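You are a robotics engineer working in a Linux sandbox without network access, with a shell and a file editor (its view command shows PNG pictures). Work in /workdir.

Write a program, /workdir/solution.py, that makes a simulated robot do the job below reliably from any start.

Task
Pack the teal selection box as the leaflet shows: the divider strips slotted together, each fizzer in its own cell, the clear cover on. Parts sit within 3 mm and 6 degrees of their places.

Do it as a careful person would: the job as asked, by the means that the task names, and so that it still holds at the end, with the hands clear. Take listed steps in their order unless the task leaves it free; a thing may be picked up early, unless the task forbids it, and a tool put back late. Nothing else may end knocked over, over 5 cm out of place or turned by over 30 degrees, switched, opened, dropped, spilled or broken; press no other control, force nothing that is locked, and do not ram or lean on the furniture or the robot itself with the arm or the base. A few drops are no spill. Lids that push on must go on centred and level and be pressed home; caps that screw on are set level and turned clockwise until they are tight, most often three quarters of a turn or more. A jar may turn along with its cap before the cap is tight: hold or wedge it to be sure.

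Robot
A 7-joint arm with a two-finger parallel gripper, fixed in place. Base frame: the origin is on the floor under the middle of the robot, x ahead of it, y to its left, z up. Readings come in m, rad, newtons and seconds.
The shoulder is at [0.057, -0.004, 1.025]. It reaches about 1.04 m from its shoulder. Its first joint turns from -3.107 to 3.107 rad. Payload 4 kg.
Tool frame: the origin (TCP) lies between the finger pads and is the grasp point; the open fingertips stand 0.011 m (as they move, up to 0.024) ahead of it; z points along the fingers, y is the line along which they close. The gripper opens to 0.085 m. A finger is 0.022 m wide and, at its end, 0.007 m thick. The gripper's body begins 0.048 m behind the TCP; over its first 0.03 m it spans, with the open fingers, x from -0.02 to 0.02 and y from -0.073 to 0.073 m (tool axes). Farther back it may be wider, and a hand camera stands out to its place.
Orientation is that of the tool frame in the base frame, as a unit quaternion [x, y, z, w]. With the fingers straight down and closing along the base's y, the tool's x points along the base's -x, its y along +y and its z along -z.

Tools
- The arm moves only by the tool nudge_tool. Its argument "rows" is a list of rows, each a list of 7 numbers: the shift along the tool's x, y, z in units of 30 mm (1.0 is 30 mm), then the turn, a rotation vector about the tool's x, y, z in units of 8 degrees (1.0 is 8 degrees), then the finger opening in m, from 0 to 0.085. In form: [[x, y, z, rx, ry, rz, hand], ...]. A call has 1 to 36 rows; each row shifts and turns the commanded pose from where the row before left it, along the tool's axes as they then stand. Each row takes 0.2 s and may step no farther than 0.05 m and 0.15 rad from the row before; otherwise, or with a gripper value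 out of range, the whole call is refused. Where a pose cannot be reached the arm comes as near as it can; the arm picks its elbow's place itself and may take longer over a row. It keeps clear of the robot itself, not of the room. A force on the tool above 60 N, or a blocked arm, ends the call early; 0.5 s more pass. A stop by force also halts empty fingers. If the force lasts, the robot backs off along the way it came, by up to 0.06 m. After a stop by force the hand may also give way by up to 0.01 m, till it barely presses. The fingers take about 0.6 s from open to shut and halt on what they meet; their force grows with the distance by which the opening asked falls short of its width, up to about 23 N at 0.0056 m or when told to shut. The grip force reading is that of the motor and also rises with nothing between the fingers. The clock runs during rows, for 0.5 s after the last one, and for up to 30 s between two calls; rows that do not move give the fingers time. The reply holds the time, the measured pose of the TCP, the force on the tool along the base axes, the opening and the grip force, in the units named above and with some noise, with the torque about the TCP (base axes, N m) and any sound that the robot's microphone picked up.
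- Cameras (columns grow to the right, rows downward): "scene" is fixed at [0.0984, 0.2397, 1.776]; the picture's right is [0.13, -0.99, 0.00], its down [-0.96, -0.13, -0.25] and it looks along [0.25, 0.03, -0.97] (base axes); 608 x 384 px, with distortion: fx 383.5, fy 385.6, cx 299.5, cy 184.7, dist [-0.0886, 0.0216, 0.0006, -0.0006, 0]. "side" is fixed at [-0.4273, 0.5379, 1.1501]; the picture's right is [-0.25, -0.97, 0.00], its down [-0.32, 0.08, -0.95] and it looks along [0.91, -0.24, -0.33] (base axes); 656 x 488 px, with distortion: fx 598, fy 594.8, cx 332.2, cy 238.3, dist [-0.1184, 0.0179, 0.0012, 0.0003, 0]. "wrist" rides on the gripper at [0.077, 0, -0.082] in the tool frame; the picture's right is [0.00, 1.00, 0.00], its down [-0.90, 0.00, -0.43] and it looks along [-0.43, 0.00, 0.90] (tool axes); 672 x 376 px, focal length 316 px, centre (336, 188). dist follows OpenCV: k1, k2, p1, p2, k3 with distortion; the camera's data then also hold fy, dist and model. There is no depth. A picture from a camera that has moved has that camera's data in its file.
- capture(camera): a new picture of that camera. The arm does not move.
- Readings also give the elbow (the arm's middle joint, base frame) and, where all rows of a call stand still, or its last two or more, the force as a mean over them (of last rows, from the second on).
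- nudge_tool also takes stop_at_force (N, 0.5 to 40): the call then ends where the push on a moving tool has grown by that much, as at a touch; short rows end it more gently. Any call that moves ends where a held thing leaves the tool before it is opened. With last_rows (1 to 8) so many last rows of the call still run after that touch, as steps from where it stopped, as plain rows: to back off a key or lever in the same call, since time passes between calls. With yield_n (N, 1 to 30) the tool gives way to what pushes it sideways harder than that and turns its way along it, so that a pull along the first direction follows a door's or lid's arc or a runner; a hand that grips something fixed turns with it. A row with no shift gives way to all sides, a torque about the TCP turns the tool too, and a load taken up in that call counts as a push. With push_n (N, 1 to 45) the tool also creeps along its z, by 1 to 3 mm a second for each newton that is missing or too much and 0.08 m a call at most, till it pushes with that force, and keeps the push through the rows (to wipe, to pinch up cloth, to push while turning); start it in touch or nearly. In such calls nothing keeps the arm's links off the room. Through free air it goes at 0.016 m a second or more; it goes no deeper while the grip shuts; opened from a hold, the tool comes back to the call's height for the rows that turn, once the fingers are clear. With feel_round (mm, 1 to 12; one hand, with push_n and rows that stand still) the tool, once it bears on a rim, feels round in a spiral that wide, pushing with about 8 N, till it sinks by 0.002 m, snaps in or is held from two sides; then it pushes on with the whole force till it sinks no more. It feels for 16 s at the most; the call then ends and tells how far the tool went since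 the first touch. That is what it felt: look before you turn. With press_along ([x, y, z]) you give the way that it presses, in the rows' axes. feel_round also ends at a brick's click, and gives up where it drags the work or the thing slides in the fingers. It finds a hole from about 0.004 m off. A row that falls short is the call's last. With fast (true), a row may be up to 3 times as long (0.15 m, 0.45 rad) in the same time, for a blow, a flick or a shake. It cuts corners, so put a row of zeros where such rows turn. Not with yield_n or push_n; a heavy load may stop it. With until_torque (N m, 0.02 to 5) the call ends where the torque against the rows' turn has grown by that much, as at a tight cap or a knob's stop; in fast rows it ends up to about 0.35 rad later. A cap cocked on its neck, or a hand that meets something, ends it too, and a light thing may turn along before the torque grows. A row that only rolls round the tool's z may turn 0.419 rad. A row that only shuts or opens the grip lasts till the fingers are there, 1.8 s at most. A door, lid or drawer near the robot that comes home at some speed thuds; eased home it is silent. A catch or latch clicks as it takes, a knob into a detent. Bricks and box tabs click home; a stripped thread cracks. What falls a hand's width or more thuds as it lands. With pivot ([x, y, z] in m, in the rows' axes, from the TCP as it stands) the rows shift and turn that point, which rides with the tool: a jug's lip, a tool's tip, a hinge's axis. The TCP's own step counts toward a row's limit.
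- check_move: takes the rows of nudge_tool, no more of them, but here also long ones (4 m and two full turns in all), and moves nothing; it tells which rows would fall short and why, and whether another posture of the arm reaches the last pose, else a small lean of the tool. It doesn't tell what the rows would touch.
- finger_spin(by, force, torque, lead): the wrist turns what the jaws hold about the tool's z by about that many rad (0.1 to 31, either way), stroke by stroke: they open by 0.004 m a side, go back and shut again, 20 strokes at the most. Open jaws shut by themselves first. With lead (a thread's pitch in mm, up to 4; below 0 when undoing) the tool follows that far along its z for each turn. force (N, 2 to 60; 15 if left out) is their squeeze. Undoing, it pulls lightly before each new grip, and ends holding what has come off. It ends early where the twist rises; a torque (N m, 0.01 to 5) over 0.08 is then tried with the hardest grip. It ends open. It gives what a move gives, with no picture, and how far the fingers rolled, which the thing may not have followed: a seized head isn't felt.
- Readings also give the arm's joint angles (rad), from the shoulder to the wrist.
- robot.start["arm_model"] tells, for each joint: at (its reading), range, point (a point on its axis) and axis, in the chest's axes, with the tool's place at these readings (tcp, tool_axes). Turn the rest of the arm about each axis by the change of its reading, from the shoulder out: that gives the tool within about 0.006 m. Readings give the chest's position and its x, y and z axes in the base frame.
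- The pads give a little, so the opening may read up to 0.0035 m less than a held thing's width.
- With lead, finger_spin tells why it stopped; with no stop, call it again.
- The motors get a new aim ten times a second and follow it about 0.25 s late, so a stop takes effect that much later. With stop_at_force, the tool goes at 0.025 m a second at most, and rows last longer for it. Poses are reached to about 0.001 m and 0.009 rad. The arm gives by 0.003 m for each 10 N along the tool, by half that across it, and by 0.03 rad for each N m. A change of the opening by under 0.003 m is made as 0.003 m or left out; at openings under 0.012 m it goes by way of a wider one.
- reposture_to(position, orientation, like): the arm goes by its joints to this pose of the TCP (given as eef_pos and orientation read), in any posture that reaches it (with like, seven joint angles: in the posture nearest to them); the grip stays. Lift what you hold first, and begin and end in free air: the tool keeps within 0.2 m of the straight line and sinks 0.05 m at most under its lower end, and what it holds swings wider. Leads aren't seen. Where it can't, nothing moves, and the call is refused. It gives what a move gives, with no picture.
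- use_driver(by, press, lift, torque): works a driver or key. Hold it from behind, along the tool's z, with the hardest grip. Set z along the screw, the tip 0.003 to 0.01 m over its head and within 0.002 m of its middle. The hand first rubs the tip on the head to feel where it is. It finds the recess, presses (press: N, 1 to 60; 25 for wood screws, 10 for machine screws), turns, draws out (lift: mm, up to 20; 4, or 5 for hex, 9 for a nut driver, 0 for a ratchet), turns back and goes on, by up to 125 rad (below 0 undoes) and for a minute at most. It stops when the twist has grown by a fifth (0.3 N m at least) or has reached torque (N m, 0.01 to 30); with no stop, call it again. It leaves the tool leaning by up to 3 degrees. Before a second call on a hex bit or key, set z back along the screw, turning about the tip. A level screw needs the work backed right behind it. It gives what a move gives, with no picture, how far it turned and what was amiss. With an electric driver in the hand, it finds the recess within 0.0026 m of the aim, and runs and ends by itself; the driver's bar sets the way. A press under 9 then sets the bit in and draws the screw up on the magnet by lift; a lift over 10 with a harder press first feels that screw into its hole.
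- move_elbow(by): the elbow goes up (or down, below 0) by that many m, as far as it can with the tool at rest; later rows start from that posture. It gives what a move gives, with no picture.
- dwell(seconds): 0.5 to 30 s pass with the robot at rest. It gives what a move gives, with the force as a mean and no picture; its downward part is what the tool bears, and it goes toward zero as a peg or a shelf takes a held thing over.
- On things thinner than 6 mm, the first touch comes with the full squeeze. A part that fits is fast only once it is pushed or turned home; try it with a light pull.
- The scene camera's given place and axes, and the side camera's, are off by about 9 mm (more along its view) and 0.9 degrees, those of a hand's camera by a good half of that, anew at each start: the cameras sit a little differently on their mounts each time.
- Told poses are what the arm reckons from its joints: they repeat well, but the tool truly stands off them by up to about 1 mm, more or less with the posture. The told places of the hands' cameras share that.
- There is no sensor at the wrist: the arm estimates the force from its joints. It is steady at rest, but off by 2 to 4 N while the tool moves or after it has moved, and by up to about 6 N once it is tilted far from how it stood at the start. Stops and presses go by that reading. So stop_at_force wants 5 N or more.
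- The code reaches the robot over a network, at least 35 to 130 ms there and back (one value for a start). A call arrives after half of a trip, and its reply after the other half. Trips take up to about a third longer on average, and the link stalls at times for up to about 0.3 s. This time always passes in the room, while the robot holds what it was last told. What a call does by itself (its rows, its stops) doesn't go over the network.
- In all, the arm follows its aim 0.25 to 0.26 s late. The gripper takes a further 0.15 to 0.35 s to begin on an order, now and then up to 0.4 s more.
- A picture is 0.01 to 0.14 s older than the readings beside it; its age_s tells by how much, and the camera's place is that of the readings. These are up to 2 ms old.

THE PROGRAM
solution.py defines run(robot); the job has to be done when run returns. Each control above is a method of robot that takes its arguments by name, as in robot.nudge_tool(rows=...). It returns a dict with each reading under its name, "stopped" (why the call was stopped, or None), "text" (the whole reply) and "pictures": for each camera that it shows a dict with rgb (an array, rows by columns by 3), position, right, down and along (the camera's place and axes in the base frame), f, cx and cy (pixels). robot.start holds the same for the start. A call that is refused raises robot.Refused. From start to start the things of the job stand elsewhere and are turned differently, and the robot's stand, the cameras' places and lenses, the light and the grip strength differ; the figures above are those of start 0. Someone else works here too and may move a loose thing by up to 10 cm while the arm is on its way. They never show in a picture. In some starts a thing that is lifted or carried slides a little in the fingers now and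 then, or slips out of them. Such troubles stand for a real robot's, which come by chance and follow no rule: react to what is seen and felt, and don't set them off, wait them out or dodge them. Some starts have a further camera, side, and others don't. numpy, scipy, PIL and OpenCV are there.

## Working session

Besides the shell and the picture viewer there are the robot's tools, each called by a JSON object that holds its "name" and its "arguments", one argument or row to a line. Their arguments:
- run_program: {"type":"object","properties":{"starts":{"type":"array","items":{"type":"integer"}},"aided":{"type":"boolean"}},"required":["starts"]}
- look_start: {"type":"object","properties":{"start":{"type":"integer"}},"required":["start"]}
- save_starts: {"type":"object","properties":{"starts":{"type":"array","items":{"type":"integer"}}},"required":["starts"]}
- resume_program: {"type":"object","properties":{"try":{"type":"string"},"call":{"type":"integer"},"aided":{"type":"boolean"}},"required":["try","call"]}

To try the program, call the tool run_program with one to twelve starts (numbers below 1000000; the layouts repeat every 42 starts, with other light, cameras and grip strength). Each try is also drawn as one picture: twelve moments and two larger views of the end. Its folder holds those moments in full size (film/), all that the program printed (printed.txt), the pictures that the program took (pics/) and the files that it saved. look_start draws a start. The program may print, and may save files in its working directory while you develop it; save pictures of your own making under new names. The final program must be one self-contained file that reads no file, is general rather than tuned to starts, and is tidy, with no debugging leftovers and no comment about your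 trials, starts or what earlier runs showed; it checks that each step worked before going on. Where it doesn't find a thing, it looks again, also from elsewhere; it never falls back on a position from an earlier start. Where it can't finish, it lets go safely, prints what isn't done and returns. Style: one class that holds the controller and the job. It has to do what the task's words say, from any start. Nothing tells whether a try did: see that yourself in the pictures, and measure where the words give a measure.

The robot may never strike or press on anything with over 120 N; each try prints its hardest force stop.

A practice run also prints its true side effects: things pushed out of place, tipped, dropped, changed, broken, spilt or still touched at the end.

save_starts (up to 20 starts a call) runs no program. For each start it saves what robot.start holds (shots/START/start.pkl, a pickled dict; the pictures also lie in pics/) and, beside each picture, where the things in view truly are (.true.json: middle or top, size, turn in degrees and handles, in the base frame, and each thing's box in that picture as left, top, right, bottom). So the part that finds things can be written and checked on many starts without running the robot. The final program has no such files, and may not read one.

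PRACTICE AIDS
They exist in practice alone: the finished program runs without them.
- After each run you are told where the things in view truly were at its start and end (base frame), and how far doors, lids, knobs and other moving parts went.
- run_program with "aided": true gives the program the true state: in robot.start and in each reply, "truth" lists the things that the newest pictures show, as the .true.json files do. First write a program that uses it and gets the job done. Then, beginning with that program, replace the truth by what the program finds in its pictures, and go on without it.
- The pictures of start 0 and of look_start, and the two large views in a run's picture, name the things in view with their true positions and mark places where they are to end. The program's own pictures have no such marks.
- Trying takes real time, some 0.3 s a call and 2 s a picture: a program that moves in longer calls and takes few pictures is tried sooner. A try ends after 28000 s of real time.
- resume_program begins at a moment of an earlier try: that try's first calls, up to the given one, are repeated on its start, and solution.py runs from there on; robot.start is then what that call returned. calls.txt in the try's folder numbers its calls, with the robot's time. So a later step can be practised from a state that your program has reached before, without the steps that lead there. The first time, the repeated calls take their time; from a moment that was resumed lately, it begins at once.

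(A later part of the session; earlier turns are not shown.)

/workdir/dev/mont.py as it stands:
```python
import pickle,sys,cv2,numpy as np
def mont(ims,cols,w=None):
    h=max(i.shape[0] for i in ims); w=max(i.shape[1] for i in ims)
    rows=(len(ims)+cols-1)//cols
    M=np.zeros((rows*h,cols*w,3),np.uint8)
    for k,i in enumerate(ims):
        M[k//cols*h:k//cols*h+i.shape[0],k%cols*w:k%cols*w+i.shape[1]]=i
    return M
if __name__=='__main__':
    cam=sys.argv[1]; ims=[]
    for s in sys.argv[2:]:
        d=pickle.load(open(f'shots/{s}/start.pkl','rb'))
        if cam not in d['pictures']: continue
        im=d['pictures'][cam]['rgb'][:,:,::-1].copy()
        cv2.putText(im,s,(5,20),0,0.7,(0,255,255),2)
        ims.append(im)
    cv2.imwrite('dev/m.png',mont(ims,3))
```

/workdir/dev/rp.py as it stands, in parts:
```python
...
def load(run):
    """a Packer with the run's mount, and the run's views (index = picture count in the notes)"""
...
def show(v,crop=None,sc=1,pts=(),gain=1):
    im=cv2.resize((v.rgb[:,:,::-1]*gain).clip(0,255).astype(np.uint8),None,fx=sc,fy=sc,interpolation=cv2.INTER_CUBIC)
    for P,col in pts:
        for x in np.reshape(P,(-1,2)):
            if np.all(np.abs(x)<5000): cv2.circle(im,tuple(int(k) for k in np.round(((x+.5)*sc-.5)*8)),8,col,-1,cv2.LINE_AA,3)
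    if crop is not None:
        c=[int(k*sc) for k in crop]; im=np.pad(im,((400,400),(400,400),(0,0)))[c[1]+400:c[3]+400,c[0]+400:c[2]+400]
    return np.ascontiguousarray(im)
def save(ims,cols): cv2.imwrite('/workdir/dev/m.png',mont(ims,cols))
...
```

```bash
cd /workdir/runs; cut -c1-250 012_start0/notes.txt | head -100
```

```text
17/9 calibration [3.45 4.45 2.02] [0.66 -0.37 -0.17] [0.99 0.96 0.97 0.89 1.00 1.00 1.00] 0.24 <464.6 359.1 740.0 | 0.00 0.00 136.17>
19/10 label 0.89 0.00
21/11 rack 0.90 <639.6 85.3 769.5 | 0.00 0.00 -46.82>
23/12 strip long strip <639.4 84.8 769.5 | -0.00 -0.00 -46.36> 0.99 <0.2 -0.5 -0.0 | 0.00 -0.00 0.47> | true-est [0.60 -0.80 -0.50] yaw 0.4 tilt 0/0.0
25/13 strip long strip <639.5 85.0 769.5 | 0.00 0.00 -46.39> 0.96 <-0.1 0.2 0.0 | -0.00 0.00 -0.03> | true-est [0.50 -1.00 -0.50] yaw 0.4 tilt 0/0.0
27/13 at grasp <0.4 -0.4 -0.3 | -0.00 0.00 -0.13>
28/13 gripped long strip <639.7 85.2 769.5 | 0.00 0.00 -46.39> 0.0024 0.0030 17.00 <-33.4 -0.0 12.2 | -180.00 0.03 -0.00> | true-est [0.30 -1.20 -0.50] yaw 0.4 tilt 0/0.0
31/14 held long strip <466.6 359.7 836.1 | 0.20 0.26 -43.90> 1.00 <1.0 0.3 0.0 | 0.00 -0.00 -0.03> | true-est [0.40 -0.80 -0.10] yaw -0.1 tilt 0/0.3
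31/14 box 1.00 [1.00 1.00] <-0.0 -0.5 0.0 | 0.00 -0.00 0.13>
33/15 held long strip <464.8 359.0 796.6 | 0.19 0.27 -44.05> 1.00 <0.1 0.1 0.0 | 0.00 -0.00 -0.09> | true-est [0.20 -1.10 0.40] yaw 0.0 tilt 0/0.3
33/15 box 1.00 [1.00 1.00] <-0.0 -0.1 -0.0 | -0.00 0.00 0.02>
37/15 eased 0.0008 <-2.1 -0.7 0.2 | 0.30 0.74 -0.06> [-0.70 0.80 4.60] [-0.0100 -0.23 0.0700]
41/16 box 1.00 [0.00 1.00] <-0.0 0.3 -0.0 | 0.00 0.00 0.06>
45/18 box 1.00 [0.10 1.00] <0.0 -0.4 -0.0 | -0.00 0.00 -0.00>
47/19 check 0.97
47/19 misplacement long strip <462.7 361.4 766.5 | 0.07 0.17 -43.49> <-1.0 -0.4 0.5 | 0.00 0.18 0.14> | true-est [0.30 -1.40 -0.50] yaw 0.5 tilt 0/0.2
49/20 strip middle strip <581.1 112.6 769.5 | 0.00 0.00 -46.30> 0.94 <1.1 -1.0 0.0 | 0.00 0.00 0.52> | true-est [-0.10 -0.60 0.50] yaw 0.3 tilt 0/0.0
51/21 strip middle strip <581.3 112.7 769.5 | 0.00 0.00 -46.29> 0.92 <0.0 0.2 0.0 | 0.00 0.00 0.02> | true-est [-0.30 -0.70 0.50] yaw 0.3 tilt 0/0.0
53/21 at grasp <0.7 -0.2 -0.2 | -0.09 -0.21 0.02>
54/21 gripped middle strip <581.3 112.8 769.5 | 0.00 0.00 -46.29> 0.0024 0.0030 17.30 <17.5 0.0 12.1 | -179.58 0.03 -0.28> | true-est [-0.30 -0.80 0.50] yaw 0.3 tilt 0/0.0
57/22 held middle strip <463.3 360.0 836.5 | 0.16 -0.27 46.28> 1.00 <-0.1 0.2 0.0 | -0.00 -0.00 -0.10> | true-est [0.70 -1.00 0.50] yaw -0.3 tilt 0/0.3
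57/22 box 1.00 [1.00 1.00] <-0.2 -0.8 -0.0 | 0.00 -0.00 -0.07>
59/23 held middle strip <463.3 360.6 795.7 | 0.13 -0.30 46.28> 1.00 <-0.0 0.0 0.0 | 0.00 0.00 0.05> | true-est [0.70 -0.60 0.30] yaw -0.3 tilt 0/0.3
59/23 box 0.85 [0.66 1.00] <0.2 0.1 -0.0 | 0.00 -0.00 -0.04>
63/23 eased 0.0008 <0.7 -0.5 0.3 | -0.07 0.11 0.13> [0.40 0.80 2.90] [-0.0400 -0.11 0.34]
67/24 box 0.98 [1.00 0.97] <-0.4 0.4 -0.0 | 0.00 0.00 0.17>
69/25 box 0.98 [1.00 0.98] <-0.2 -0.0 -0.0 | 0.00 0.00 -0.05>
69/25 check 0.95
69/25 misplacement middle strip <463.7 361.6 766.1 | -0.04 0.09 46.20> <0.8 -0.1 0.1 | -0.00 0.09 -0.19> | true-est [0.30 -1.60 -0.10] yaw -0.2 tilt 0/0.1
71/26 strip left strip <665.3 24.3 769.5 | 0.00 0.00 -46.39> 0.95 <1.1 0.1 0.0 | 0.00 0.00 0.44> | true-est [0.70 -0.30 0.50] yaw 0.4 tilt 0/0.0
73/27 strip left strip <665.1 24.7 769.5 | 0.00 0.00 -46.39> 0.95 <-0.5 0.1 0.0 | 0.00 0.00 -0.01> | true-est [0.90 -0.70 0.50] yaw 0.4 tilt 0/0.0
75/27 at grasp <-0.5 -0.1 -0.2 | -0.21 0.09 0.12>
76/27 gripped left strip <665.1 24.7 769.5 | 0.00 0.00 -46.39> 0.0024 0.0030 17.50 <18.7 -0.0 12.5 | -179.98 0.20 -0.40> | true-est [0.90 -0.70 0.50] yaw 0.4 tilt 0/0.0
79/28 held left strip <424.7 396.4 836.0 | 0.03 0.06 46.39> 0.96 <-0.0 0.3 -0.0 | 0.00 -0.00 -0.23> | true-est [0.30 -1.40 1.00] yaw -0.4 tilt 0/0.0
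79/28 box 1.00 [1.00 1.00] <0.0 -0.1 -0.0 | 0.00 0.00 -0.03>
81/29 held left strip <424.8 397.3 796.5 | 0.01 0.06 46.29> 1.00 <0.0 0.1 0.0 | 0.00 -0.00 -0.08> | true-est [0.20 -1.30 0.50] yaw -0.3 tilt 0/0.0
81/29 box 1.00 [1.00 0.99] <0.2 -0.2 -0.0 | 0.00 0.00 -0.03>
85/29 eased 0.0008 <-0.3 -0.6 0.7 | 0.03 0.00 -0.02> [0.10 0.30 2.50] [-0.0700 -0.10 0.24]
89/30 box 1.00 [1.00 0.99] <-0.3 -0.6 -0.0 | 0.00 -0.00 0.29>
91/31 box 0.99 [1.00 0.98] <0.1 -0.0 -0.0 | 0.00 -0.00 -0.08>
91/31 check 0.97
91/31 misplacement left strip <425.0 396.7 766.2 | -0.06 0.15 46.45> <0.5 0.2 0.2 | -0.00 0.16 -0.07> | true-est [1.00 -1.70 -0.20] yaw -0.5 tilt 0/0.2
93/32 strip right strip <606.9 52.9 769.5 | 0.00 0.00 -46.33> 0.98 <1.3 0.0 0.0 | -0.00 0.00 0.49> | true-est [0.10 -0.90 0.50] yaw 0.3 tilt 0/0.0
95/33 strip right strip <606.4 52.9 769.5 | 0.00 0.00 -46.35> 0.96 <-0.4 -0.3 0.0 | 0.00 0.00 -0.02> | true-est [0.60 -0.90 0.50] yaw 0.4 tilt 0/0.0
97/33 at grasp <-0.1 -0.1 -0.2 | -0.11 0.05 0.42>
98/33 gripped right strip <606.3 52.8 769.5 | 0.00 0.00 -46.35> 0.0024 0.0030 17.70 <18.0 0.0 12.8 | 179.71 -0.66 0.59> | true-est [0.70 -0.80 0.50] yaw 0.4 tilt 0/0.0
101/34 held right strip <498.8 324.2 836.5 | 0.34 0.10 46.06> 1.00 <-0.2 0.4 -0.0 | -0.00 -0.00 -0.57> | true-est [0.30 -1.30 0.50] yaw -0.1 tilt 1/0.3
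101/34 box 1.00 [1.00 1.00] <0.2 -0.2 -0.0 | 0.00 -0.00 0.07>
103/35 held right strip <500.9 324.8 796.2 | 0.14 -0.17 46.45> 0.97 <-0.0 0.1 0.0 | -0.00 -0.00 -0.10> | true-est [1.10 -0.80 0.80] yaw 0.6 tilt 0/0.2
103/35 box 0.95 [0.96 0.95] <-0.7 0.2 -0.0 | 0.00 -0.00 -0.03>
107/35 eased 0.0008 <0.3 0.0 0.9 | -0.05 0.23 0.13> [0.20 0.60 2.90] [-0.15 -0.0400 -0.0600]
111/36 box 0.98 [1.00 0.97] <0.7 0.1 -0.0 | 0.00 0.00 0.09>
113/37 box 0.99 [1.00 0.98] <-0.3 -0.3 -0.0 | 0.00 0.00 -0.05>
113/37 check 0.98
113/37 misplacement right strip <500.6 325.0 766.4 | -0.04 0.09 46.62> <0.5 -0.1 0.4 | 0.00 0.09 0.02> | true-est [0.40 -1.00 -0.40] yaw 0.4 tilt 0/0.1
115/38 leads [[0.85 [0.25 0.48 0.76]]]
121/41 fits [[0 0.88 0.90] [0 0.88 0.90] [0 0.88 0.89] [0 0.88 0.89] [0 0.88 0.89] [0 0.88 0.89] [0 0.88 0.89]]
121/41 fizzer heart fizzer <249.2 479.8 762.4 | 0.14 -0.31 -51.05> 0.88 | true-est [0.80 -0.80 0.60] yaw 0.0 tilt 0/0.3
121/41 misplacement heart fizzer <249.2 479.8 762.4 | 0.14 -0.31 -51.05> <-158.9 -86.2 2.4 | 0.24 -0.23 -7.64> | true-est [0.80 -0.80 0.60] yaw 0.0 tilt 0/0.3
121/41 grasp 0.77 <249.1 479.8 790.2 | 77.43 162.17 0.21> <0.0 0.0 27.8 | 0.00 180.00 0.00> [0.0331 0.0461]
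123/42 before grasp heart fizzer <249.4 479.5 762.4 | 0.14 -0.31 -51.55> 0.96 <0.4 -0.0 -0.0 | -0.00 -0.00 -0.50> | true-est [0.60 -0.50 0.60] yaw 0.6 tilt 0/0.3
125/42 at grasp <-0.5 -0.4 -0.3 | -0.21 0.31 -0.11>
126/42 gripped heart fizzer <249.2 479.4 762.4 | 0.14 -0.31 -51.55> 0.0336 0.0331 23.20 <0.2 0.0 28.3 | -0.17 179.69 0.33> | true-est [0.80 -0.30 0.60] yaw 0.6 tilt 0/0.3
129/43 held heart fizzer <424.5 433.3 825.4 | -0.21 -1.15 -43.82> 0.87 <0.7 -0.2 -1.0 | -0.05 -1.00 -0.62> | true-est [-0.50 -0.30 1.60] yaw 0.8 tilt 0/1.1
129/43 box 1.00 [1.00 1.00] <6.3 0.5 0.0 | 0.00 -0.00 0.13>
131/44 held heart fizzer <428.1 428.3 792.1 | 0.38 1.21 -43.40> 0.88 <0.4 0.1 -0.3 | -0.03 1.45 -0.15> | true-est [-0.10 -0.30 1.90] yaw 1.4 tilt 1/1.2
131/44 box 1.00 [1.00 0.99] <0.6 -0.3 -0.0 | 0.00 -0.00 -0.00>
133/44 placed <-0.1 0.3 -2.9 | 0.11 -0.28 -0.31> <-0.1 0.3 -0.4 | 0.11 -0.28 -0.31>
137/45 box 1.00 [1.00 1.00] <-6.0 0.1 -0.0 | 0.00 -0.00 -0.05>
137/45 check 0.97
137/45 misplacement heart fizzer <429.1 428.2 760.0 | 0.00 -0.00 -44.14> <6.5 -0.4 0.0 | 0.00 0.00 -0.81> | true-est [0.90 -1.20 0.00] yaw 0.1 tilt 0/0.0
143/48 fits [[1 0.79 0.81] [1 0.79 0.81] [1 0.79 0.81] [1 0.79 0.81] [6 0.75 0.74] [179 0.80 0.72] [179 0.80 0.72]]
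143/48 fizzer heart fizzer <429.2 428.7 759.6 | 0.75 -0.21 -44.13> 0.79 | true-est [0.80 -1.70 0.40] yaw 0.1 tilt 0/0.8
143/48 misplacement heart fizzer <429.2 428.7 759.6 | 0.75 -0.21 -44.13> <6.2 0.0 -0.4 | 0.76 0.08 -0.79> | true-est [0.80 -1.70 0.40] yaw 0.1 tilt 0/0.8
143/48 grasp 3.91 <429.0 428.3 791.9 | 67.53 166.63 1.15> <0.0 0.0 32.3 | 0.00 180.00 0.00> [0.0331 0.0461]
145/49 before grasp heart fizzer <429.8 428.3 759.6 | 0.75 -0.21 -44.28> 0.81 <0.6 0.1 -0.0 | 0.00 -0.00 -0.16> | true-est [0.30 -1.30 0.40] yaw 0.3 tilt 0/0.8
147/49 at grasp <-0.0 -0.5 0.5 | 0.10 -0.19 0.13>
148/49 gripped heart fizzer <429.4 428.0 759.6 | 0.75 -0.21 -44.28> 0.0327 0.0331 23.10 <0.2 0.0 32.4 | -0.20 -179.81 0.15> | true-est [0.60 -1.00 0.40] yaw 0.3 tilt 0/0.8
150/49 STOP stopped in row 8: the held thing left the tool; the commanded pose is now the measured one
150/49 short <-0.7 -0.4 -0.7 | -0.35 0.17 -0.03> [0.41 0.99 -0.99 1.31 0.83 1.26 0.96]
151/49 LOST heart fizzer <425.1 432.1 858.1 | 66.56 167.12 0.36>
157/52 fits [[91 0.86 0.86] [91 0.86 0.86] [88 0.84 0.84] [88 0.84 0.84] [88 0.84 0.84] [87 0.72 0.72] [92 0.72 0.72]]
157/52 fizzer heart fizzer <424.1 431.3 760.7 | -88.50 24.89 -28.69> 0.86 | true-est [0.90 -1.30 -0.70] yaw 1.1 tilt 90/90.7
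157/52 misplacement heart fizzer <424.1 431.3 760.7 | -88.50 24.89 -28.69> <0.7 -1.6 0.7 | -90.20 -9.42 5.11> | true-est [0.90 -1.30 -0.70] yaw 1.1 tilt 90/90.7
157/52 grasp 10.82 <427.4 435.5 791.2 | 154.41 81.92 -13.51> <-0.0 -0.4 30.9 | 73.95 77.51 62.77> [0.0366 0.0496]
161/54 before grasp heart fizzer <424.8 432.5 760.7 | -88.47 25.04 -28.84> 0.79 <-0.1 -0.0 1.4 | -0.01 0.19 0.00> | true-est [0.20 -2.50 -0.70] yaw 1.3 tilt 90/90.7
163/54 at grasp <-0.0 -0.2 -0.8 | -0.05 -0.01 -0.20>
164/54 missed 0.0051 0.0366
166/54 short <-1.0 0.2 8.7 | 0.07 -0.61 -0.01> [0.63 1.05 -0.62 1.03 0.53 1.39 -0.20]
172/57 fits [[91 0.86 0.86] [91 0.86 0.86] [87 0.83 0.83] [87 0.83 0.83] [87 0.83 0.82] [92 0.76 0.76] [87 0.76 0.76]]
172/57 fizzer heart fizzer <424.4 431.2 760.7 | -89.11 24.29 -29.53> 0.86 | true-est [0.60 -1.20 -0.70] yaw 0.2 tilt 90/91.0
172/57 misplacement heart fizzer <424.4 431.2 760.7 | -89.11 24.29 -29.53> <1.0 -1.5 0.7 | -90.45 -10.17 4.18> | true-est [0.60 -1.20 -0.70] yaw 0.2 tilt 90/91.0
172/57 grasp 11.06 <427.8 435.3 791.1 | 154.51 81.75 -13.52> <0.0 -0.5 30.9 | 72.87 77.79 62.23> [0.0365 0.0495]
176/59 before grasp heart fizzer <425.0 432.3 760.7 | -89.10 24.35 -29.59> 0.80 <-0.2 -0.0 1.2 | -0.00 0.07 0.00> | true-est [0.00 -2.30 -0.70] yaw 0.2 tilt 90/91.0
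178/59 at grasp <0.2 0.2 -0.4 | -0.05 -0.01 -0.21>
179/59 missed 0.0057 0.0365
181/59 short <-0.8 0.3 8.5 | 0.07 -0.61 -0.01> [0.64 1.04 -0.59 1.03 0.50 1.38 -0.19]
187/62 fits [[91 0.89 0.89] [91 0.88 0.88] [91 0.88 0.88] [88 0.84 0.84] [88 0.84 0.84] [88 0.84 0.84] [88 0.78 0.78]]
187/62 fizzer heart fizzer <425.4 431.1 760.8 | -88.70 26.19 -29.92> 0.89 | true-est [0.60 -1.10 -0.80] yaw 0.7 tilt 90/91.1
187/62 misplacement heart fizzer <425.4 431.1 760.8 | -88.70 26.19 -29.92> <1.7 -0.9 0.8 | -90.72 -8.28 3.77> | true-est [0.60 -1.10 -0.80] yaw 0.7 tilt 90/91.1
```

```bash
cd /workdir/dev; cat > v.py <<'E'
"""v.py run i j k... : show the run's pictures by their count in the notes"""
from rp import *
p,V=load(sys.argv[1]); ims=[]
for i in sys.argv[2:]:
    im=show(V[int(i)]); cv2.putText(im,i,(5,20),0,.7,(0,255,255),2); ims.append(im[:376,:672] if im.shape[0]>=376 and im.shape[1]>=672 else cv2.resize(im,(672,376)))
save(ims,2)
E
python3 v.py 012_0 42 43 44 45 && echo ok
```

```text
ok
```

View /workdir/dev/m.png

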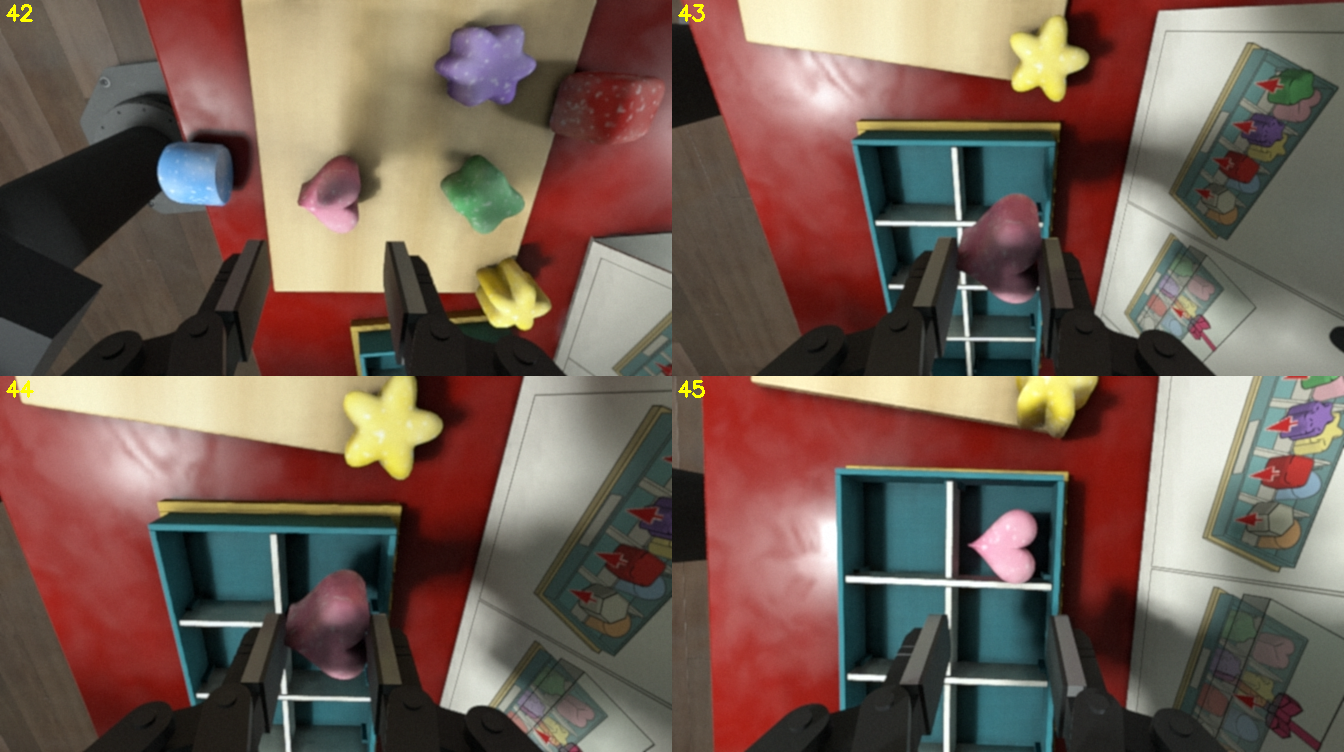

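```bash
cd /workdir/runs; for s in 1 3; do echo == $s; grep -h "eased\|calib" 012_start$s/notes.txt | cut -c1-150;  sed -n '/leads/,$p' 012_start$s/notes.txt | grep -v misplacement | cut -c1-210 | head -34; done
```

```text
== 1
17/9 calibration [2.65 5.42 -2.23] [0.0014 0.36 0.0983] [1.00 0.92 1.00 0.89 1.00 1.00 1.00] 0.20 <500.4 410.6 740.0 | 0.00 0.00 129.82>
37/15 eased 0.0008 <0.0 -0.2 0.2 | 0.26 0.01 -0.14> [0.10 0.50 1.10] [-0.0500 -0.0700 0.00]
63/23 eased 0.0008 <0.4 -0.1 0.1 | 0.42 -0.08 -0.41> [-1.80 1.80 2.50] [-0.0600 -0.43 0.0100]
85/29 eased 0.0008 <0.7 0.2 -0.4 | -0.02 -0.02 0.27> [1.40 0.00 2.90] [-0.26 0.00 -0.0300]
107/35 eased 0.0008 <-0.2 0.3 -0.1 | 0.26 0.18 0.05> [0.10 0.60 4.00] [-0.42 0.14 0.0400]
115/38 leads [[1.00 [0.22 0.70 0.76]] [0.32 [0.22 0.49 0.76]] [0.26 [0.26 0.45 0.76]]]
121/41 fits [[19 0.92 0.92] [19 0.92 0.92] [19 0.92 0.92] [19 0.92 0.92] [20 0.92 0.92] [19 0.91 0.92] [19 0.91 0.92]]
121/41 fizzer heart fizzer <217.4 698.9 757.5 | -14.45 21.80 151.32> 0.92 | true-est [-1.40 0.10 1.50] yaw 0.2 tilt 22/19.1
121/41 grasp 29.59 <235.7 694.4 778.0 | -39.35 -131.82 2.51> <-0.0 -0.0 27.8 | -159.66 0.00 -83.11> [0.0331 0.0461]
125/43 before grasp heart fizzer <216.8 698.9 757.5 | -14.45 21.80 151.32> 0.92 <0.6 0.3 0.1 | 0.00 -0.00 -0.00> | true-est [-0.80 0.10 1.50] yaw 0.2 tilt 22/19.1
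127/43 at grasp <-3.1 -18.1 3.8 | 0.01 -0.10 -0.09>
127/43 missed 0.0459 0.0331
135/46 fits [[17 0.94 0.96] [17 0.94 0.96] [17 0.94 0.96] [17 0.94 0.96] [17 0.94 0.95] [17 0.94 0.95] [162 0.89 0.81]]
135/46 fizzer heart fizzer <210.6 695.1 757.5 | -15.31 19.48 161.66> 0.94 | true-est [-1.60 -0.10 0.50] yaw 0.3 tilt 18/17.2
135/46 grasp 57.23 <228.1 694.2 779.2 | -26.91 -138.77 6.95> <0.0 -0.0 27.8 | -163.14 0.00 -76.07> [0.0331 0.0461]
== 3
17/9 calibration [-7.22 0.89 7.89] [0.27 0.63 -0.24] [0.99 0.97 1.00 0.88 1.00 1.00 1.00] 0.15 <477.0 374.4 740.0 | 0.00 0.00 118.96>
37/15 eased 0.0008 <0.3 -0.5 -0.1 | -0.10 0.06 0.40> [-1.80 -1.50 3.80] [0.17 0.0100 0.13]
63/23 eased 0.0008 <-0.4 -0.7 0.1 | 0.11 -0.04 0.05> [-0.20 -1.20 4.10] [-0.0500 -0.0100 0.29]
85/29 eased 0.0008 <-0.0 -0.2 0.2 | 0.06 -0.08 0.05> [-1.30 -1.00 4.80] [-0.0900 -0.0200 0.44]
107/35 eased 0.0008 <0.4 -0.3 0.2 | -0.07 0.01 0.22> [-0.30 0.10 4.00] [0.0300 -0.0700 0.12]
115/38 leads [[0.88 [0.25 0.60 0.76]]]
121/41 fits [[1 0.92 0.94] [1 0.92 0.94] [1 0.92 0.94] [1 0.92 0.94] [1 0.92 0.94] [1 0.92 0.94] [0 0.90 0.92]]
121/41 fizzer heart fizzer <244.7 591.0 763.2 | -0.44 -1.42 -65.80> 0.92 | true-est [0.30 -0.00 -0.20] yaw -0.2 tilt 0/1.4
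121/41 grasp 0.58 <244.2 591.5 791.0 | 97.05 150.00 -0.65> <-0.0 0.0 27.8 | 0.00 180.00 0.00> [0.0331 0.0461]
123/42 before grasp heart fizzer <244.8 591.3 763.2 | -0.44 -1.42 -65.82> 0.99 <-0.2 0.2 0.0 | -0.00 -0.00 -0.01> | true-est [0.20 -0.30 -0.20] yaw -0.2 tilt 0/1.4
125/42 at grasp <-0.1 -0.5 0.5 | -0.30 -0.12 0.10>
126/42 gripped heart fizzer <244.6 591.2 763.2 | -0.44 -1.42 -65.82> 0.0333 0.0331 40.20 <0.5 0.0 28.2 | 0.16 179.61 0.38> | true-est [0.40 -0.20 -0.20] yaw -0.2 tilt 0/1.4
129/43 held heart fizzer <460.6 452.9 822.5 | -0.04 0.48 -62.53> 0.89 <1.5 0.1 -2.0 | 0.00 0.61 -0.91> | true-est [-0.50 1.10 2.50] yaw 0.5 tilt 1/0.4
129/43 box 0.83 [0.56 1.00] <0.0 0.5 -0.0 | 0.00 -0.00 -0.07>
131/44 held heart fizzer <462.0 454.8 792.8 | 0.64 0.86 -62.05> 0.89 <0.2 0.1 -0.3 | -0.00 0.59 -0.38> | true-est [0.10 1.20 2.20] yaw 0.0 tilt 1/1.0
131/44 box 0.81 [0.59 0.99] <0.1 -0.2 -0.0 | 0.00 -0.00 -0.02>
133/44 placed <0.2 -0.4 -2.2 | 0.32 -0.17 -0.05> <0.3 -0.4 -0.4 | 0.32 -0.17 -0.05>
137/45 box 1.00 [1.00 1.00] <0.4 0.2 -0.0 | 0.00 -0.00 0.10>
137/45 check 1.00
143/48 fits [[178 0.88 0.80] [2 0.71 0.73] [23 0.59 0.57] [168 0.59 0.51] [9 0.48 0.44] [4 0.47 0.43] [17 0.44 0.40]]
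143/48 fizzer heart fizzer <460.3 455.0 755.9 | 96.19 150.47 1.09> 0.88 | true-est [0.70 0.00 4.10] yaw -179.8 tilt 0/178.4
143/48 grasp 31.66 <459.4 455.1 788.2 | 96.19 150.47 1.09> <-0.0 0.0 32.3 | 0.00 0.00 0.00> [0.0331 0.0461]
147/50 before grasp heart fizzer <460.2 455.1 755.9 | 95.98 150.60 1.09> 0.87 <0.1 -0.0 -0.0 | -0.00 0.00 -0.16> | true-est [0.80 -0.10 4.10] yaw -180.0 tilt 0/178.4
149/50 at grasp <0.1 0.4 -0.8 | 0.16 0.22 0.07>
150/50 gripped heart fizzer <460.9 455.4 756.0 | 95.98 150.60 1.09> 0.0333 0.0331 39.50 <-0.6 0.0 34.5 | 0.06 -0.08 -0.07> | true-est [0.10 -0.40 4.00] yaw -180.0 tilt 0/178.4
151/50 set down 15.59 <321.4 383.6 782.4 | 159.66 -0.00 83.11> <349.4 383.6 762.1 | -159.70 -0.15 -82.99> 125.08
161/52 short <0.8 -0.8 -0.2 | 1.20 0.10 6.10> [0.42 1.54 -1.90 1.55 -1.61 -2.04 3.06]
162/53 fits [[92 0.86 0.86] [92 0.86 0.86] [90 0.75 0.75] [90 0.75 0.75] [90 0.75 0.75] [90 0.74 0.74] [92 0.77 0.71]]
162/53 fizzer heart fizzer <344.7 396.1 750.6 | 101.67 -61.96 -113.35> 0.86 | true-est [0.30 -0.20 0.40] yaw -1.7 tilt 90/91.7
162/53 grasp 8.44 <337.8 394.1 772.2 | 28.85 162.65 -3.80> <0.0 4.2 22.3 | -115.45 45.01 -91.35> [0.0329 0.0459]
165/54 short <-33.5 -12.8 -72.0 | 6.92 12.79 47.89> [0.37 1.49 -2.03 1.61 -1.68 -2.05 3.06]
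166/55 before grasp heart fizzer <344.5 396.6 750.6 | 101.79 -61.29 -112.99> 0.93 <-0.3 -0.3 0.3 | -0.45 0.42 -0.02> | true-est [0.50 -0.60 0.40] yaw -2.4 tilt 90/91.7
167/55 short <-32.5 -14.4 -101.0 | 6.99 12.66 48.50> [0.37 1.49 -2.03 1.62 -1.69 -2.05 3.06]
168/55 short <4.6 -29.1 -75.6 | 1.63 5.34 35.33> [0.44 1.54 -1.94 1.78 -1.61 -2.05 3.06]
168/55 at grasp <2.9 -28.7 -83.6 | 2.50 5.98 38.31>
168/55 missed 0.0464 0.0329
175/57 short <0.5 -1.0 -0.5 | 1.01 0.23 6.21> [0.41 1.51 -1.86 1.55 -1.64 -2.00 3.06]
176/58 fits [[92 0.86 0.86] [92 0.86 0.86] [92 0.86 0.86] [88 0.72 0.70] [88 0.72 0.70] [88 0.73 0.70] [90 0.66 0.66]]
176/58 fizzer heart fizzer <344.3 396.2 750.6 | 102.42 -61.28 -113.77> 0.86 | true-est [0.70 -0.20 0.40] yaw -1.9 tilt 90/91.7
```

```bash
cd /workdir/runs; for s in 25; do echo == $s; grep -h "eased\|calib" 012_start$s/notes.txt | cut -c1-150;  sed -n '/leads/,$p' 012_start$s/notes.txt | grep -v " fits \|at grasp\|before grasp\| check \| box " | sed -E 's/(fizzer|cover) <[^>]*>/\1/' | cut -c1-170; done
```

```text
== 25
17/9 calibration [-6.36 -2.56 5.28] [-0.34 0.50 -0.24] [0.99 0.95 1.00 0.89 0.98 1.00 1.00] 0.24 <534.4 450.0 740.0 | 0.00 0.00 132.68>
37/15 eased 0.0008 <0.1 0.1 0.0 | -0.11 0.04 -0.03> [-0.90 -0.80 3.70] [-0.0800 -0.27 0.0500]
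63/23 eased 0.0008 <-0.3 -0.8 0.3 | 0.02 -0.04 -0.18> [-1.30 -1.40 3.40] [0.22 -0.32 -0.0900]
85/29 eased 0.0008 <0.9 -1.1 -0.3 | -0.15 0.34 -0.04> [-0.80 -1.30 3.30] [0.0400 -0.14 -0.10]
107/35 eased 0.0008 <0.5 -0.1 -0.0 | 0.22 0.19 -0.20> [0.10 -1.10 4.60] [-0.0200 0.0300 0.0500]
115/38 leads [[0.40 [0.30 0.49 0.76]] [0.31 [0.34 0.47 0.76]] [0.27 [0.27 0.53 0.76]]]
121/41 fizzer heart fizzer 0.91 | true-est [-0.70 0.10 -0.20] yaw -0.4 tilt 17/16.2
121/41 misplacement heart fizzer <-46.6 -160.7 -1.8 | 5.78 15.43 39.54> | true-est [-0.70 0.10 -0.20] yaw -0.4 tilt 17/16.2
121/41 grasp 1.31 <355.8 446.1 784.9 | -167.50 11.28 17.04> <-0.0 -0.0 27.8 | 180.00 -0.00 -0.00> [0.0331 0.0461]
126/42 gripped heart fizzer 0.0331 0.0331 39.10 <-0.2 -0.0 28.3 | 179.98 -0.04 -0.20> | true-est [-0.40 0.20 -0.10] yaw -0.9 tilt 17/16.2
129/43 held heart fizzer 0.89 <-1.1 0.6 -1.5 | 0.08 2.01 0.07> | true-est [0.10 -0.80 2.10] yaw -0.8 tilt 2/1.8
131/44 held heart fizzer 0.87 <-0.3 0.1 -0.4 | 0.10 -0.88 0.14> | true-est [-0.10 -1.50 2.60] yaw -1.4 tilt 2/0.9
133/44 placed <0.1 -0.1 -1.7 | 0.12 -0.24 0.20> <0.0 -0.1 0.4 | 0.12 -0.24 0.20>
137/45 misplacement heart fizzer <2.2 -0.4 0.0 | 0.00 -0.00 -4.82> | true-est [-0.80 1.00 0.00] yaw 0.4 tilt 0/0.0
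143/48 fizzer heart fizzer 0.86 | true-est [-1.00 0.80 -0.20] yaw 0.3 tilt 0/0.7
143/48 misplacement heart fizzer <2.2 -0.1 0.2 | 0.44 -0.51 -4.72> | true-est [-1.00 0.80 -0.20] yaw 0.3 tilt 0/0.7
143/48 grasp 2.99 <501.7 524.3 790.5 | 79.08 160.98 0.32> <-0.0 0.0 30.3 | 0.00 180.00 0.00> [0.0331 0.0461]
148/49 gripped heart fizzer 0.0334 0.0331 39.10 <0.3 0.0 30.6 | 0.32 179.87 0.15> | true-est [-0.60 1.30 -0.20] yaw 0.5 tilt 0/0.7
151/50 held heart fizzer 0.91 <0.7 0.1 -1.5 | -0.02 -1.39 -0.40> | true-est [-0.90 1.00 0.80] yaw 0.1 tilt 1/1.5
153/51 held heart fizzer 0.89 <0.5 0.1 -0.8 | -0.01 1.54 -0.26> | true-est [-1.70 0.90 2.10] yaw 0.4 tilt 2/1.6
155/51 placed <-0.6 -0.5 -0.2 | 0.01 0.07 -0.06> <-0.6 -0.5 -0.2 | 0.01 0.07 -0.06>
159/52 misplacement heart fizzer <0.1 -1.4 0.0 | 0.00 -0.00 -1.18> | true-est [-0.70 1.10 0.00] yaw -0.3 tilt 0/0.0
165/55 fizzer star fizzer 0.90 | true-est [0.90 0.40 -0.10] yaw -0.1 tilt 0/1.1
165/55 misplacement star fizzer <-100.7 119.1 3.2 | -1.12 0.02 1.60> | true-est [0.90 0.40 -0.10] yaw -0.1 tilt 0/1.1
165/55 grasp 0.0937 <396.0 554.0 790.6 | 153.24 92.30 -0.21> <0.0 -1.6 27.4 | -171.19 -55.62 -0.00> [0.0367 0.0497]
170/56 gripped star fizzer 0.0369 0.0367 38.60 <-0.0 -1.6 28.3 | -170.97 -55.90 0.19> | true-est [0.90 0.40 -0.20] yaw 0.2 tilt 0/1.1
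173/57 held star fizzer 0.91 <-0.5 -0.2 -0.7 | -0.84 1.24 0.61> | true-est [1.90 0.60 0.90] yaw -0.1 tilt 1/1.5
175/58 held star fizzer 0.87 <0.1 0.1 0.3 | -0.67 0.93 0.16> | true-est [1.90 0.60 1.10] yaw -0.7 tilt 2/1.6
177/58 placed <-0.6 0.3 -3.2 | 0.13 0.03 0.38> <-0.7 0.3 0.2 | 0.13 0.03 0.38>
181/59 misplacement star fizzer <0.4 -0.1 0.0 | 0.00 -0.00 2.28> | true-est [-1.20 0.20 0.00] yaw 0.2 tilt 0/0.0
187/62 fizzer egg fizzer 0.90 | true-est [-0.90 0.50 -0.30] yaw 1.4 tilt 0/2.1
187/62 misplacement egg fizzer <-252.0 -127.2 3.3 | 0.01 -2.10 -0.86> | true-est [-0.90 0.50 -0.30] yaw 1.4 tilt 0/2.1
187/62 grasp 0.62 <306.2 550.3 791.3 | 166.41 63.28 1.20> <0.0 0.0 28.1 | -127.28 -127.28 -0.00> [0.0303 0.0433]
192/63 gripped egg fizzer 0.0308 0.0303 38.30 <0.5 -0.0 27.8 | -126.89 -127.31 0.00> | true-est [-1.80 1.30 -0.30] yaw 0.2 tilt 0/2.1
195/64 held egg fizzer 0.79 <-0.4 -0.2 -0.2 | -3.87 0.24 0.60> | true-est [-1.10 0.70 0.30] yaw -0.2 tilt 2/3.6
197/65 held egg fizzer 0.90 <-0.0 0.4 0.6 | -3.43 0.15 0.74> | true-est [-1.40 -0.20 -0.40] yaw -1.1 tilt 4/3.9
199/65 placed <1.4 0.2 -6.2 | -0.13 0.11 -0.13> <0.6 0.2 0.2 | -0.13 0.11 -0.13>
203/66 misplacement egg fizzer <1.4 -0.1 0.0 | -0.00 -0.00 -1.84> | true-est [-0.60 0.40 0.00] yaw 0.3 tilt 0/0.0
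209/69 fizzer round fizzer 0.97 | true-est [-0.30 0.40 -0.60] yaw -11.0 tilt 0/0.7
209/69 misplacement round fizzer <-327.2 175.0 3.6 | -0.09 0.68 11.44> | true-est [-0.30 0.40 -0.60] yaw -11.0 tilt 0/0.7
209/69 grasp 0.77 <345.2 674.6 791.1 | -158.01 -80.40 -5.99> <-0.0 0.0 27.6 | 153.61 88.69 6.71> [0.0348 0.0478]
214/70 gripped round fizzer 0.0346 0.0348 38.90 <-0.5 -0.0 28.0 | 153.72 88.54 6.22> | true-est [-0.40 0.40 -0.60] yaw -11.0 tilt 0/0.7
217/71 held round fizzer 0.86 <-0.0 -0.1 0.1 | -2.67 1.47 0.13> | true-est [-0.20 0.50 -0.00] yaw -11.9 tilt 1/3.0
219/72 held round fizzer 1.00 <0.4 0.6 1.1 | -2.08 0.96 0.07> | true-est [-1.00 -0.50 -0.90] yaw -11.4 tilt 4/2.2
221/72 placed <1.0 0.4 -7.2 | 0.00 0.21 0.14> <-0.3 0.4 -0.2 | 0.00 0.21 0.14>
225/73 misplacement round fizzer <0.4 -0.1 0.0 | 0.00 -0.00 7.37> | true-est [-1.20 0.10 0.00] yaw 7.1 tilt 0/0.0
231/76 fizzer clover fizzer 0.90 | true-est [-0.90 1.00 0.10] yaw -0.4 tilt 0/2.5
231/76 misplacement clover fizzer <27.2 144.3 2.9 | -2.53 -0.21 -4.19> | true-est [-0.90 1.00 0.10] yaw -0.4 tilt 0/2.5
231/76 grasp 0.30 <383.0 615.9 791.0 | 132.54 118.02 0.24> <0.0 0.0 28.1 | 166.30 68.88 -0.00> [0.0299 0.0429]
236/77 gripped clover fizzer 0.0289 0.0299 38.90 <-0.3 0.0 29.0 | 166.34 68.74 -0.05> | true-est [-0.00 1.10 0.10] yaw -0.3 tilt 0/2.5
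239/78 held clover fizzer 0.89 <-0.6 -0.3 -0.5 | -2.86 3.03 0.71> | true-est [-0.10 0.50 0.70] yaw -0.6 tilt 3/4.0
241/79 held clover fizzer 0.93 <0.4 0.5 0.9 | -1.51 1.64 0.55> | true-est [-0.20 0.20 0.30] yaw -1.2 tilt 6/2.5
243/79 placed <-0.2 -0.4 -5.5 | -0.08 0.05 -0.02> <-0.7 -0.4 -0.7 | -0.08 0.05 -0.02>
247/80 misplacement clover fizzer <-2.2 1.2 0.0 | -0.00 -0.00 -2.27> | true-est [-1.00 0.10 0.00] yaw -0.2 tilt 0/0.0
253/83 fizzer clover fizzer 0.89 | true-est [-1.00 0.20 0.20] yaw -0.0 tilt 0/1.3
253/83 misplacement clover fizzer <1.2 2.1 -0.2 | -1.33 0.22 -2.40> | true-est [-1.00 0.20 0.20] yaw -0.0 tilt 0/1.3
253/83 grasp 3.83 <460.6 493.5 792.4 | 131.70 120.75 -0.39> <0.0 0.0 32.6 | 166.30 68.88 -0.00> [0.0299 0.0429]
258/84 gripped clover fizzer 0.0274 0.0299 39.40 <-0.3 0.0 35.1 | -166.13 -69.04 -0.17> | true-est [-1.80 0.50 0.20] yaw 0.1 tilt 0/1.3
261/85 held clover fizzer 0.83 <-1.0 -0.8 0.5 | -2.73 3.13 2.34> | true-est [-0.60 0.90 0.60] yaw -2.6 tilt 6/4.3
263/86 held clover fizzer 0.85 <0.2 0.3 0.4 | -1.08 1.53 1.11> | true-est [-0.40 0.10 0.30] yaw -2.9 tilt 8/2.0
265/86 placed <0.6 -0.6 -2.6 | -0.10 0.12 0.10> <0.6 -0.6 -2.6 | -0.10 0.12 0.10>
269/87 misplacement clover fizzer <-1.1 0.6 0.0 | -0.00 -0.00 -4.19> | true-est [-0.30 0.30 0.00] yaw -0.2 tilt 0/0.0
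275/90 fizzer clover fizzer 0.88 | true-est [-0.20 0.40 0.10] yaw -0.1 tilt 0/1.3
275/90 misplacement clover fizzer <0.5 1.1 -0.1 | -1.12 0.65 -4.26> | true-est [-0.20 0.40 0.10] yaw -0.1 tilt 0/1.3
275/90 grasp 3.36 <461.1 492.3 792.6 | 133.86 118.69 -1.05> <0.0 -0.0 32.6 | 166.30 68.88 0.00> [0.0299 0.0429]
280/91 gripped clover fizzer 0.0277 0.0299 38.60 <-0.1 -0.0 34.1 | -165.96 -68.84 -0.18> | true-est [-0.30 0.50 0.10] yaw 0.0 tilt 0/1.3
283/92 held clover fizzer 0.79 <-0.6 -0.3 -1.1 | -2.26 2.68 2.20> | true-est [-0.20 0.80 0.80] yaw -2.3 tilt 6/3.6
285/93 held clover fizzer 0.81 <0.3 0.4 0.6 | -1.02 1.47 1.05> | true-est [-1.20 0.70 0.10] yaw -3.8 tilt 7/1.7
287/93 STOP stopped in row 5: the force on the tool changed by as much as was asked; the commanded pose now lies on the row's line, as far along as the tool got
287/93 short <1.0 0.2 -2.2 | 0.04 0.22 -0.12> [1.29 1.11 1.00 1.22 -1.00 1.21 1.18]
287/93 placed <1.0 0.2 -2.2 | 0.04 0.22 -0.12> <1.0 0.2 -2.2 | 0.04 0.22 -0.12>
292/94 misplacement clover fizzer <-1.6 1.1 0.0 | -0.00 0.00 -2.26> | true-est [-0.40 0.30 0.00] yaw -0.2 tilt 0/0.0
298/97 fizzer flower fizzer 0.90 | true-est [-1.10 0.70 -0.30] yaw -0.3 tilt 0/2.0
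298/97 misplacement flower fizzer <-123.2 89.6 3.3 | -1.94 -0.29 -4.13> | true-est [-1.10 0.70 -0.30] yaw -0.3 tilt 0/2.0
298/97 grasp 0.14 <356.8 514.2 791.1 | 168.18 58.41 -0.02> <0.0 0.0 27.9 | 173.87 46.59 -0.00> [0.0328 0.0458]
303/98 gripped flower fizzer 0.0327 0.0328 39.20 <0.6 0.0 27.9 | 173.92 46.32 0.01> | true-est [-0.80 0.50 -0.30] yaw -0.6 tilt 0/2.0
306/99 held flower fizzer 0.87 <-1.0 -0.3 -0.9 | -1.19 2.32 0.44> | true-est [0.00 1.20 1.10] yaw -1.2 tilt 2/2.5
308/100 held flower fizzer 0.95 <0.3 0.3 0.7 | -0.73 1.52 0.07> | true-est [-0.20 1.20 0.50] yaw -1.4 tilt 4/1.7
310/100 placed <-0.0 -0.3 -4.2 | 0.08 0.20 0.10> <-0.4 -0.3 0.5 | 0.08 0.20 0.10>
314/101 misplacement flower fizzer <-0.3 0.9 0.0 | 0.00 -0.00 -3.17> | true-est [-0.10 -0.20 0.00] yaw -0.3 tilt 0/0.0
318/103 leads [[0.88 [0.32 0.47 0.76]] [0.79 [0.28 0.77 0.76]] [0.50 [0.25 0.56 0.76]]]
324/106 fizzer square fizzer 0.27 | true-est [-57.60 339.40 34.70] yaw -8.5 tilt 90/17.5
330/109 fizzer square fizzer 0.88 | true-est [-0.20 0.90 -0.40] yaw 31.6 tilt 90/93.4
330/109 misplacement square fizzer <52.7 435.9 -4.6 | -68.86 71.43 58.28> | true-est [-0.20 0.90 -0.40] yaw 31.6 tilt 90/93.4
330/109 grasp 15.73 <282.6 762.0 774.8 | -70.38 -135.06 -18.86> <0.0 0.0 22.4 | 83.12 3.94 154.21> [0.0323 0.0453]
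337/111 gripped square fizzer 0.0308 0.0323 39.00 <-0.7 0.0 23.2 | 82.91 3.65 154.60> | true-est [-0.50 -0.10 -0.40] yaw 31.7 tilt 90/93.4
338/111 set down 8.76 <449.0 353.9 774.7 | 159.66 -0.00 83.11> <467.7 353.9 760.8 | -3.10 68.54 -4.47> 68.59
348/114 fizzer square fizzer 0.81 | true-est [0.20 0.00 -0.50] yaw 17.7 tilt 90/91.4
348/114 misplacement square fizzer <83.3 5.2 -4.5 | -104.54 35.16 98.92> | true-est [0.20 0.00 -0.50] yaw 17.7 tilt 90/91.4
348/114 grasp 7.10 <480.5 354.1 773.8 | 177.13 1.17 -31.23> <0.0 0.0 19.4 | 143.92 5.71 103.47> [0.0320 0.0450]
355/116 gripped square fizzer 0.0308 0.0320 38.60 <-0.4 0.0 19.1 | 143.95 6.00 103.67> | true-est [1.00 0.40 -0.50] yaw 17.6 tilt 90/91.4
356/116 set down 2.74 <395.7 434.6 771.2 | -94.15 -94.15 -49.01> <395.7 449.9 759.9 | -13.15 12.48 84.72> 16.51
366/118 short <1.4 -1.2 -0.5 | 3.53 0.20 22.28> [0.52 1.51 -1.85 1.18 -1.53 -2.00 3.06]
367/119 fizzer square fizzer 0.27 | true-est [19.00 -11.10 41.70] yaw 17.1 tilt 0/20.9
369/120 leads [[0.87 [0.40 0.44 0.76]] [0.86 [0.32 0.47 0.76]] [0.50 [0.25 0.56 0.76]]]
374/122 short <1.7 -0.9 0.4 | 3.07 0.20 21.83> [0.52 1.51 -1.86 1.19 -1.52 -2.00 3.06]
375/123 fizzer square fizzer 0.21 | true-est [16.50 -58.90 49.70] yaw 38.6 tilt 0/22.8
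380/125 short <0.4 -0.8 -0.2 | 1.20 0.25 6.77> [0.52 1.54 -1.90 1.44 -1.57 -2.05 3.06]
381/126 fizzer square fizzer 0.18 | true-est [70.70 -5.40 154.60] yaw -17.5 tilt 0/97.9
383/127 leads [[0.43 [0.35 0.44 0.76]] [0.42 [0.46 0.33 0.76]] [0.38 [0.61 0.37 0.76]]]
388/129 short <0.8 -1.0 0.0 | 2.99 0.01 18.90> [0.39 1.55 -1.90 1.36 -1.54 -2.05 3.06]
389/130 fizzer square fizzer 0.87 | true-est [-0.40 0.80 0.80] yaw 0.3 tilt 0/0.5
389/130 misplacement square fizzer <69.1 110.8 -4.8 | 0.40 0.24 43.25> | true-est [-0.40 0.80 0.80] yaw 0.3 tilt 0/0.5
389/130 grasp 0.20 <403.4 390.4 783.2 | 131.68 122.20 -0.44> <0.0 0.0 28.0 | 127.28 -127.28 0.00> [0.0309 0.0439]
394/131 gripped square fizzer 0.0308 0.0309 38.20 <0.0 0.0 28.2 | 127.25 -127.04 0.37> | true-est [-0.50 1.20 0.80] yaw 0.6 tilt 0/0.5
397/132 held square fizzer 0.89 <0.2 -0.5 -0.1 | 5.76 0.01 0.36> | true-est [-0.90 0.50 0.80] yaw -0.6 tilt 1/5.6
399/133 held square fizzer 1.00 <-0.1 -0.2 0.2 | 1.86 -0.04 -0.20> | true-est [-0.80 -0.20 0.30] yaw -0.5 tilt 6/2.0
401/133 placed <0.8 0.4 -5.2 | -0.13 -0.10 -0.02> <-0.0 0.5 0.6 | -0.13 -0.10 -0.02>
405/134 misplacement square fizzer <0.4 0.7 0.0 | 0.00 -0.00 -1.50> | true-est [-0.50 0.50 0.00] yaw 0.0 tilt 0/0.0
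411/137 fizzer hexagon fizzer 0.22 | true-est [75.20 400.70 93.40] yaw 9.9 tilt 0/16.8
413/138 leads [[1.00 [0.25 0.60 0.76]] [0.73 [0.26 0.39 0.76]] [0.71 [0.19 0.46 0.76]]]
418/140 short <1.7 -1.2 0.1 | 3.56 -0.27 21.37> [1.00 1.46 -1.76 0.70 -1.52 -1.93 3.06]
419/141 fizzer hexagon fizzer 0.89 | true-est [0.10 -0.00 0.10] yaw 0.4 tilt 0/3.1
419/141 misplacement hexagon fizzer <-255.5 289.2 2.9 | 2.86 1.14 9.07> | true-est [0.10 -0.00 0.10] yaw 0.4 tilt 0/3.1
419/141 grasp 0.13 <255.8 600.9 790.6 | -159.39 -76.98 1.07> <0.0 -0.0 27.7 | -173.87 -46.59 0.00> [0.0338 0.0468]
424/142 gripped hexagon fizzer 0.0338 0.0338 38.90 <-0.1 0.0 27.7 | 173.87 46.44 0.55> | true-est [-0.20 -0.20 0.10] yaw 0.8 tilt 0/3.1
427/143 held hexagon fizzer 0.94 <-0.1 -0.6 -0.5 | -2.45 3.88 0.04> | true-est [-0.10 0.50 1.00] yaw 0.6 tilt 3/5.0
429/144 held hexagon fizzer 0.95 <0.3 0.1 0.3 | -0.75 0.97 0.03> | true-est [-0.20 1.00 0.10] yaw 0.3 tilt 5/1.1
431/144 placed <1.1 -0.0 -4.6 | -0.05 -0.15 0.21> <0.5 0.0 0.7 | -0.05 -0.15 0.21>
435/145 misplacement hexagon fizzer <-0.4 0.4 0.0 | 0.00 0.00 -0.81> | true-est [-0.50 1.10 0.00] yaw 0.4 tilt 0/0.0
436/145 short <-7.9 -21.7 14.7 | -0.01 0.13 0.20> [-0.0750 1.32 -1.95 0.90 -1.52 -1.72 3.06]
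437/146 cover spot 0.94 <730.0 275.2 747.5 | 0.00 0.00 135.00>
442/148 short <10.5 3.0 1.3 | -3.94 -4.88 86.83> [0.17 1.35 -1.75 0.57 -1.50 -1.74 3.06]
443/149 cover cover 0.86 | true-est [-0.50 0.40 0.50] yaw -0.5 tilt 0/0.1
448/150 gripped cover 0.0160 0.0180 39.00 <-9.8 -0.0 64.1 | -0.51 165.20 -0.08> | true-est [-0.60 0.00 0.50] yaw -0.5 tilt 0/0.1
450/150 short <-71.1 28.3 -18.3 | -14.12 0.21 53.55> [0.15 1.33 -1.93 0.98 -1.55 -1.74 3.06]
451/150 short <-74.1 10.0 -111.3 | -18.07 0.22 68.42> [0.15 1.33 -1.93 0.98 -1.55 -1.74 3.06]
452/150 short <-74.1 10.0 -111.4 | -18.07 0.22 68.42> [0.15 1.33 -1.93 0.98 -1.55 -1.74 3.06]
453/150 STOP stopped in row 29: the force on the tool changed by as much as was asked; the commanded pose now lies on the row's line, as far along as the tool got
453/150 short <2.2 -0.3 -12.6 | 0.05 -0.09 0.11> [0.0820 1.54 -1.84 1.18 -1.45 -1.57 2.98]
```

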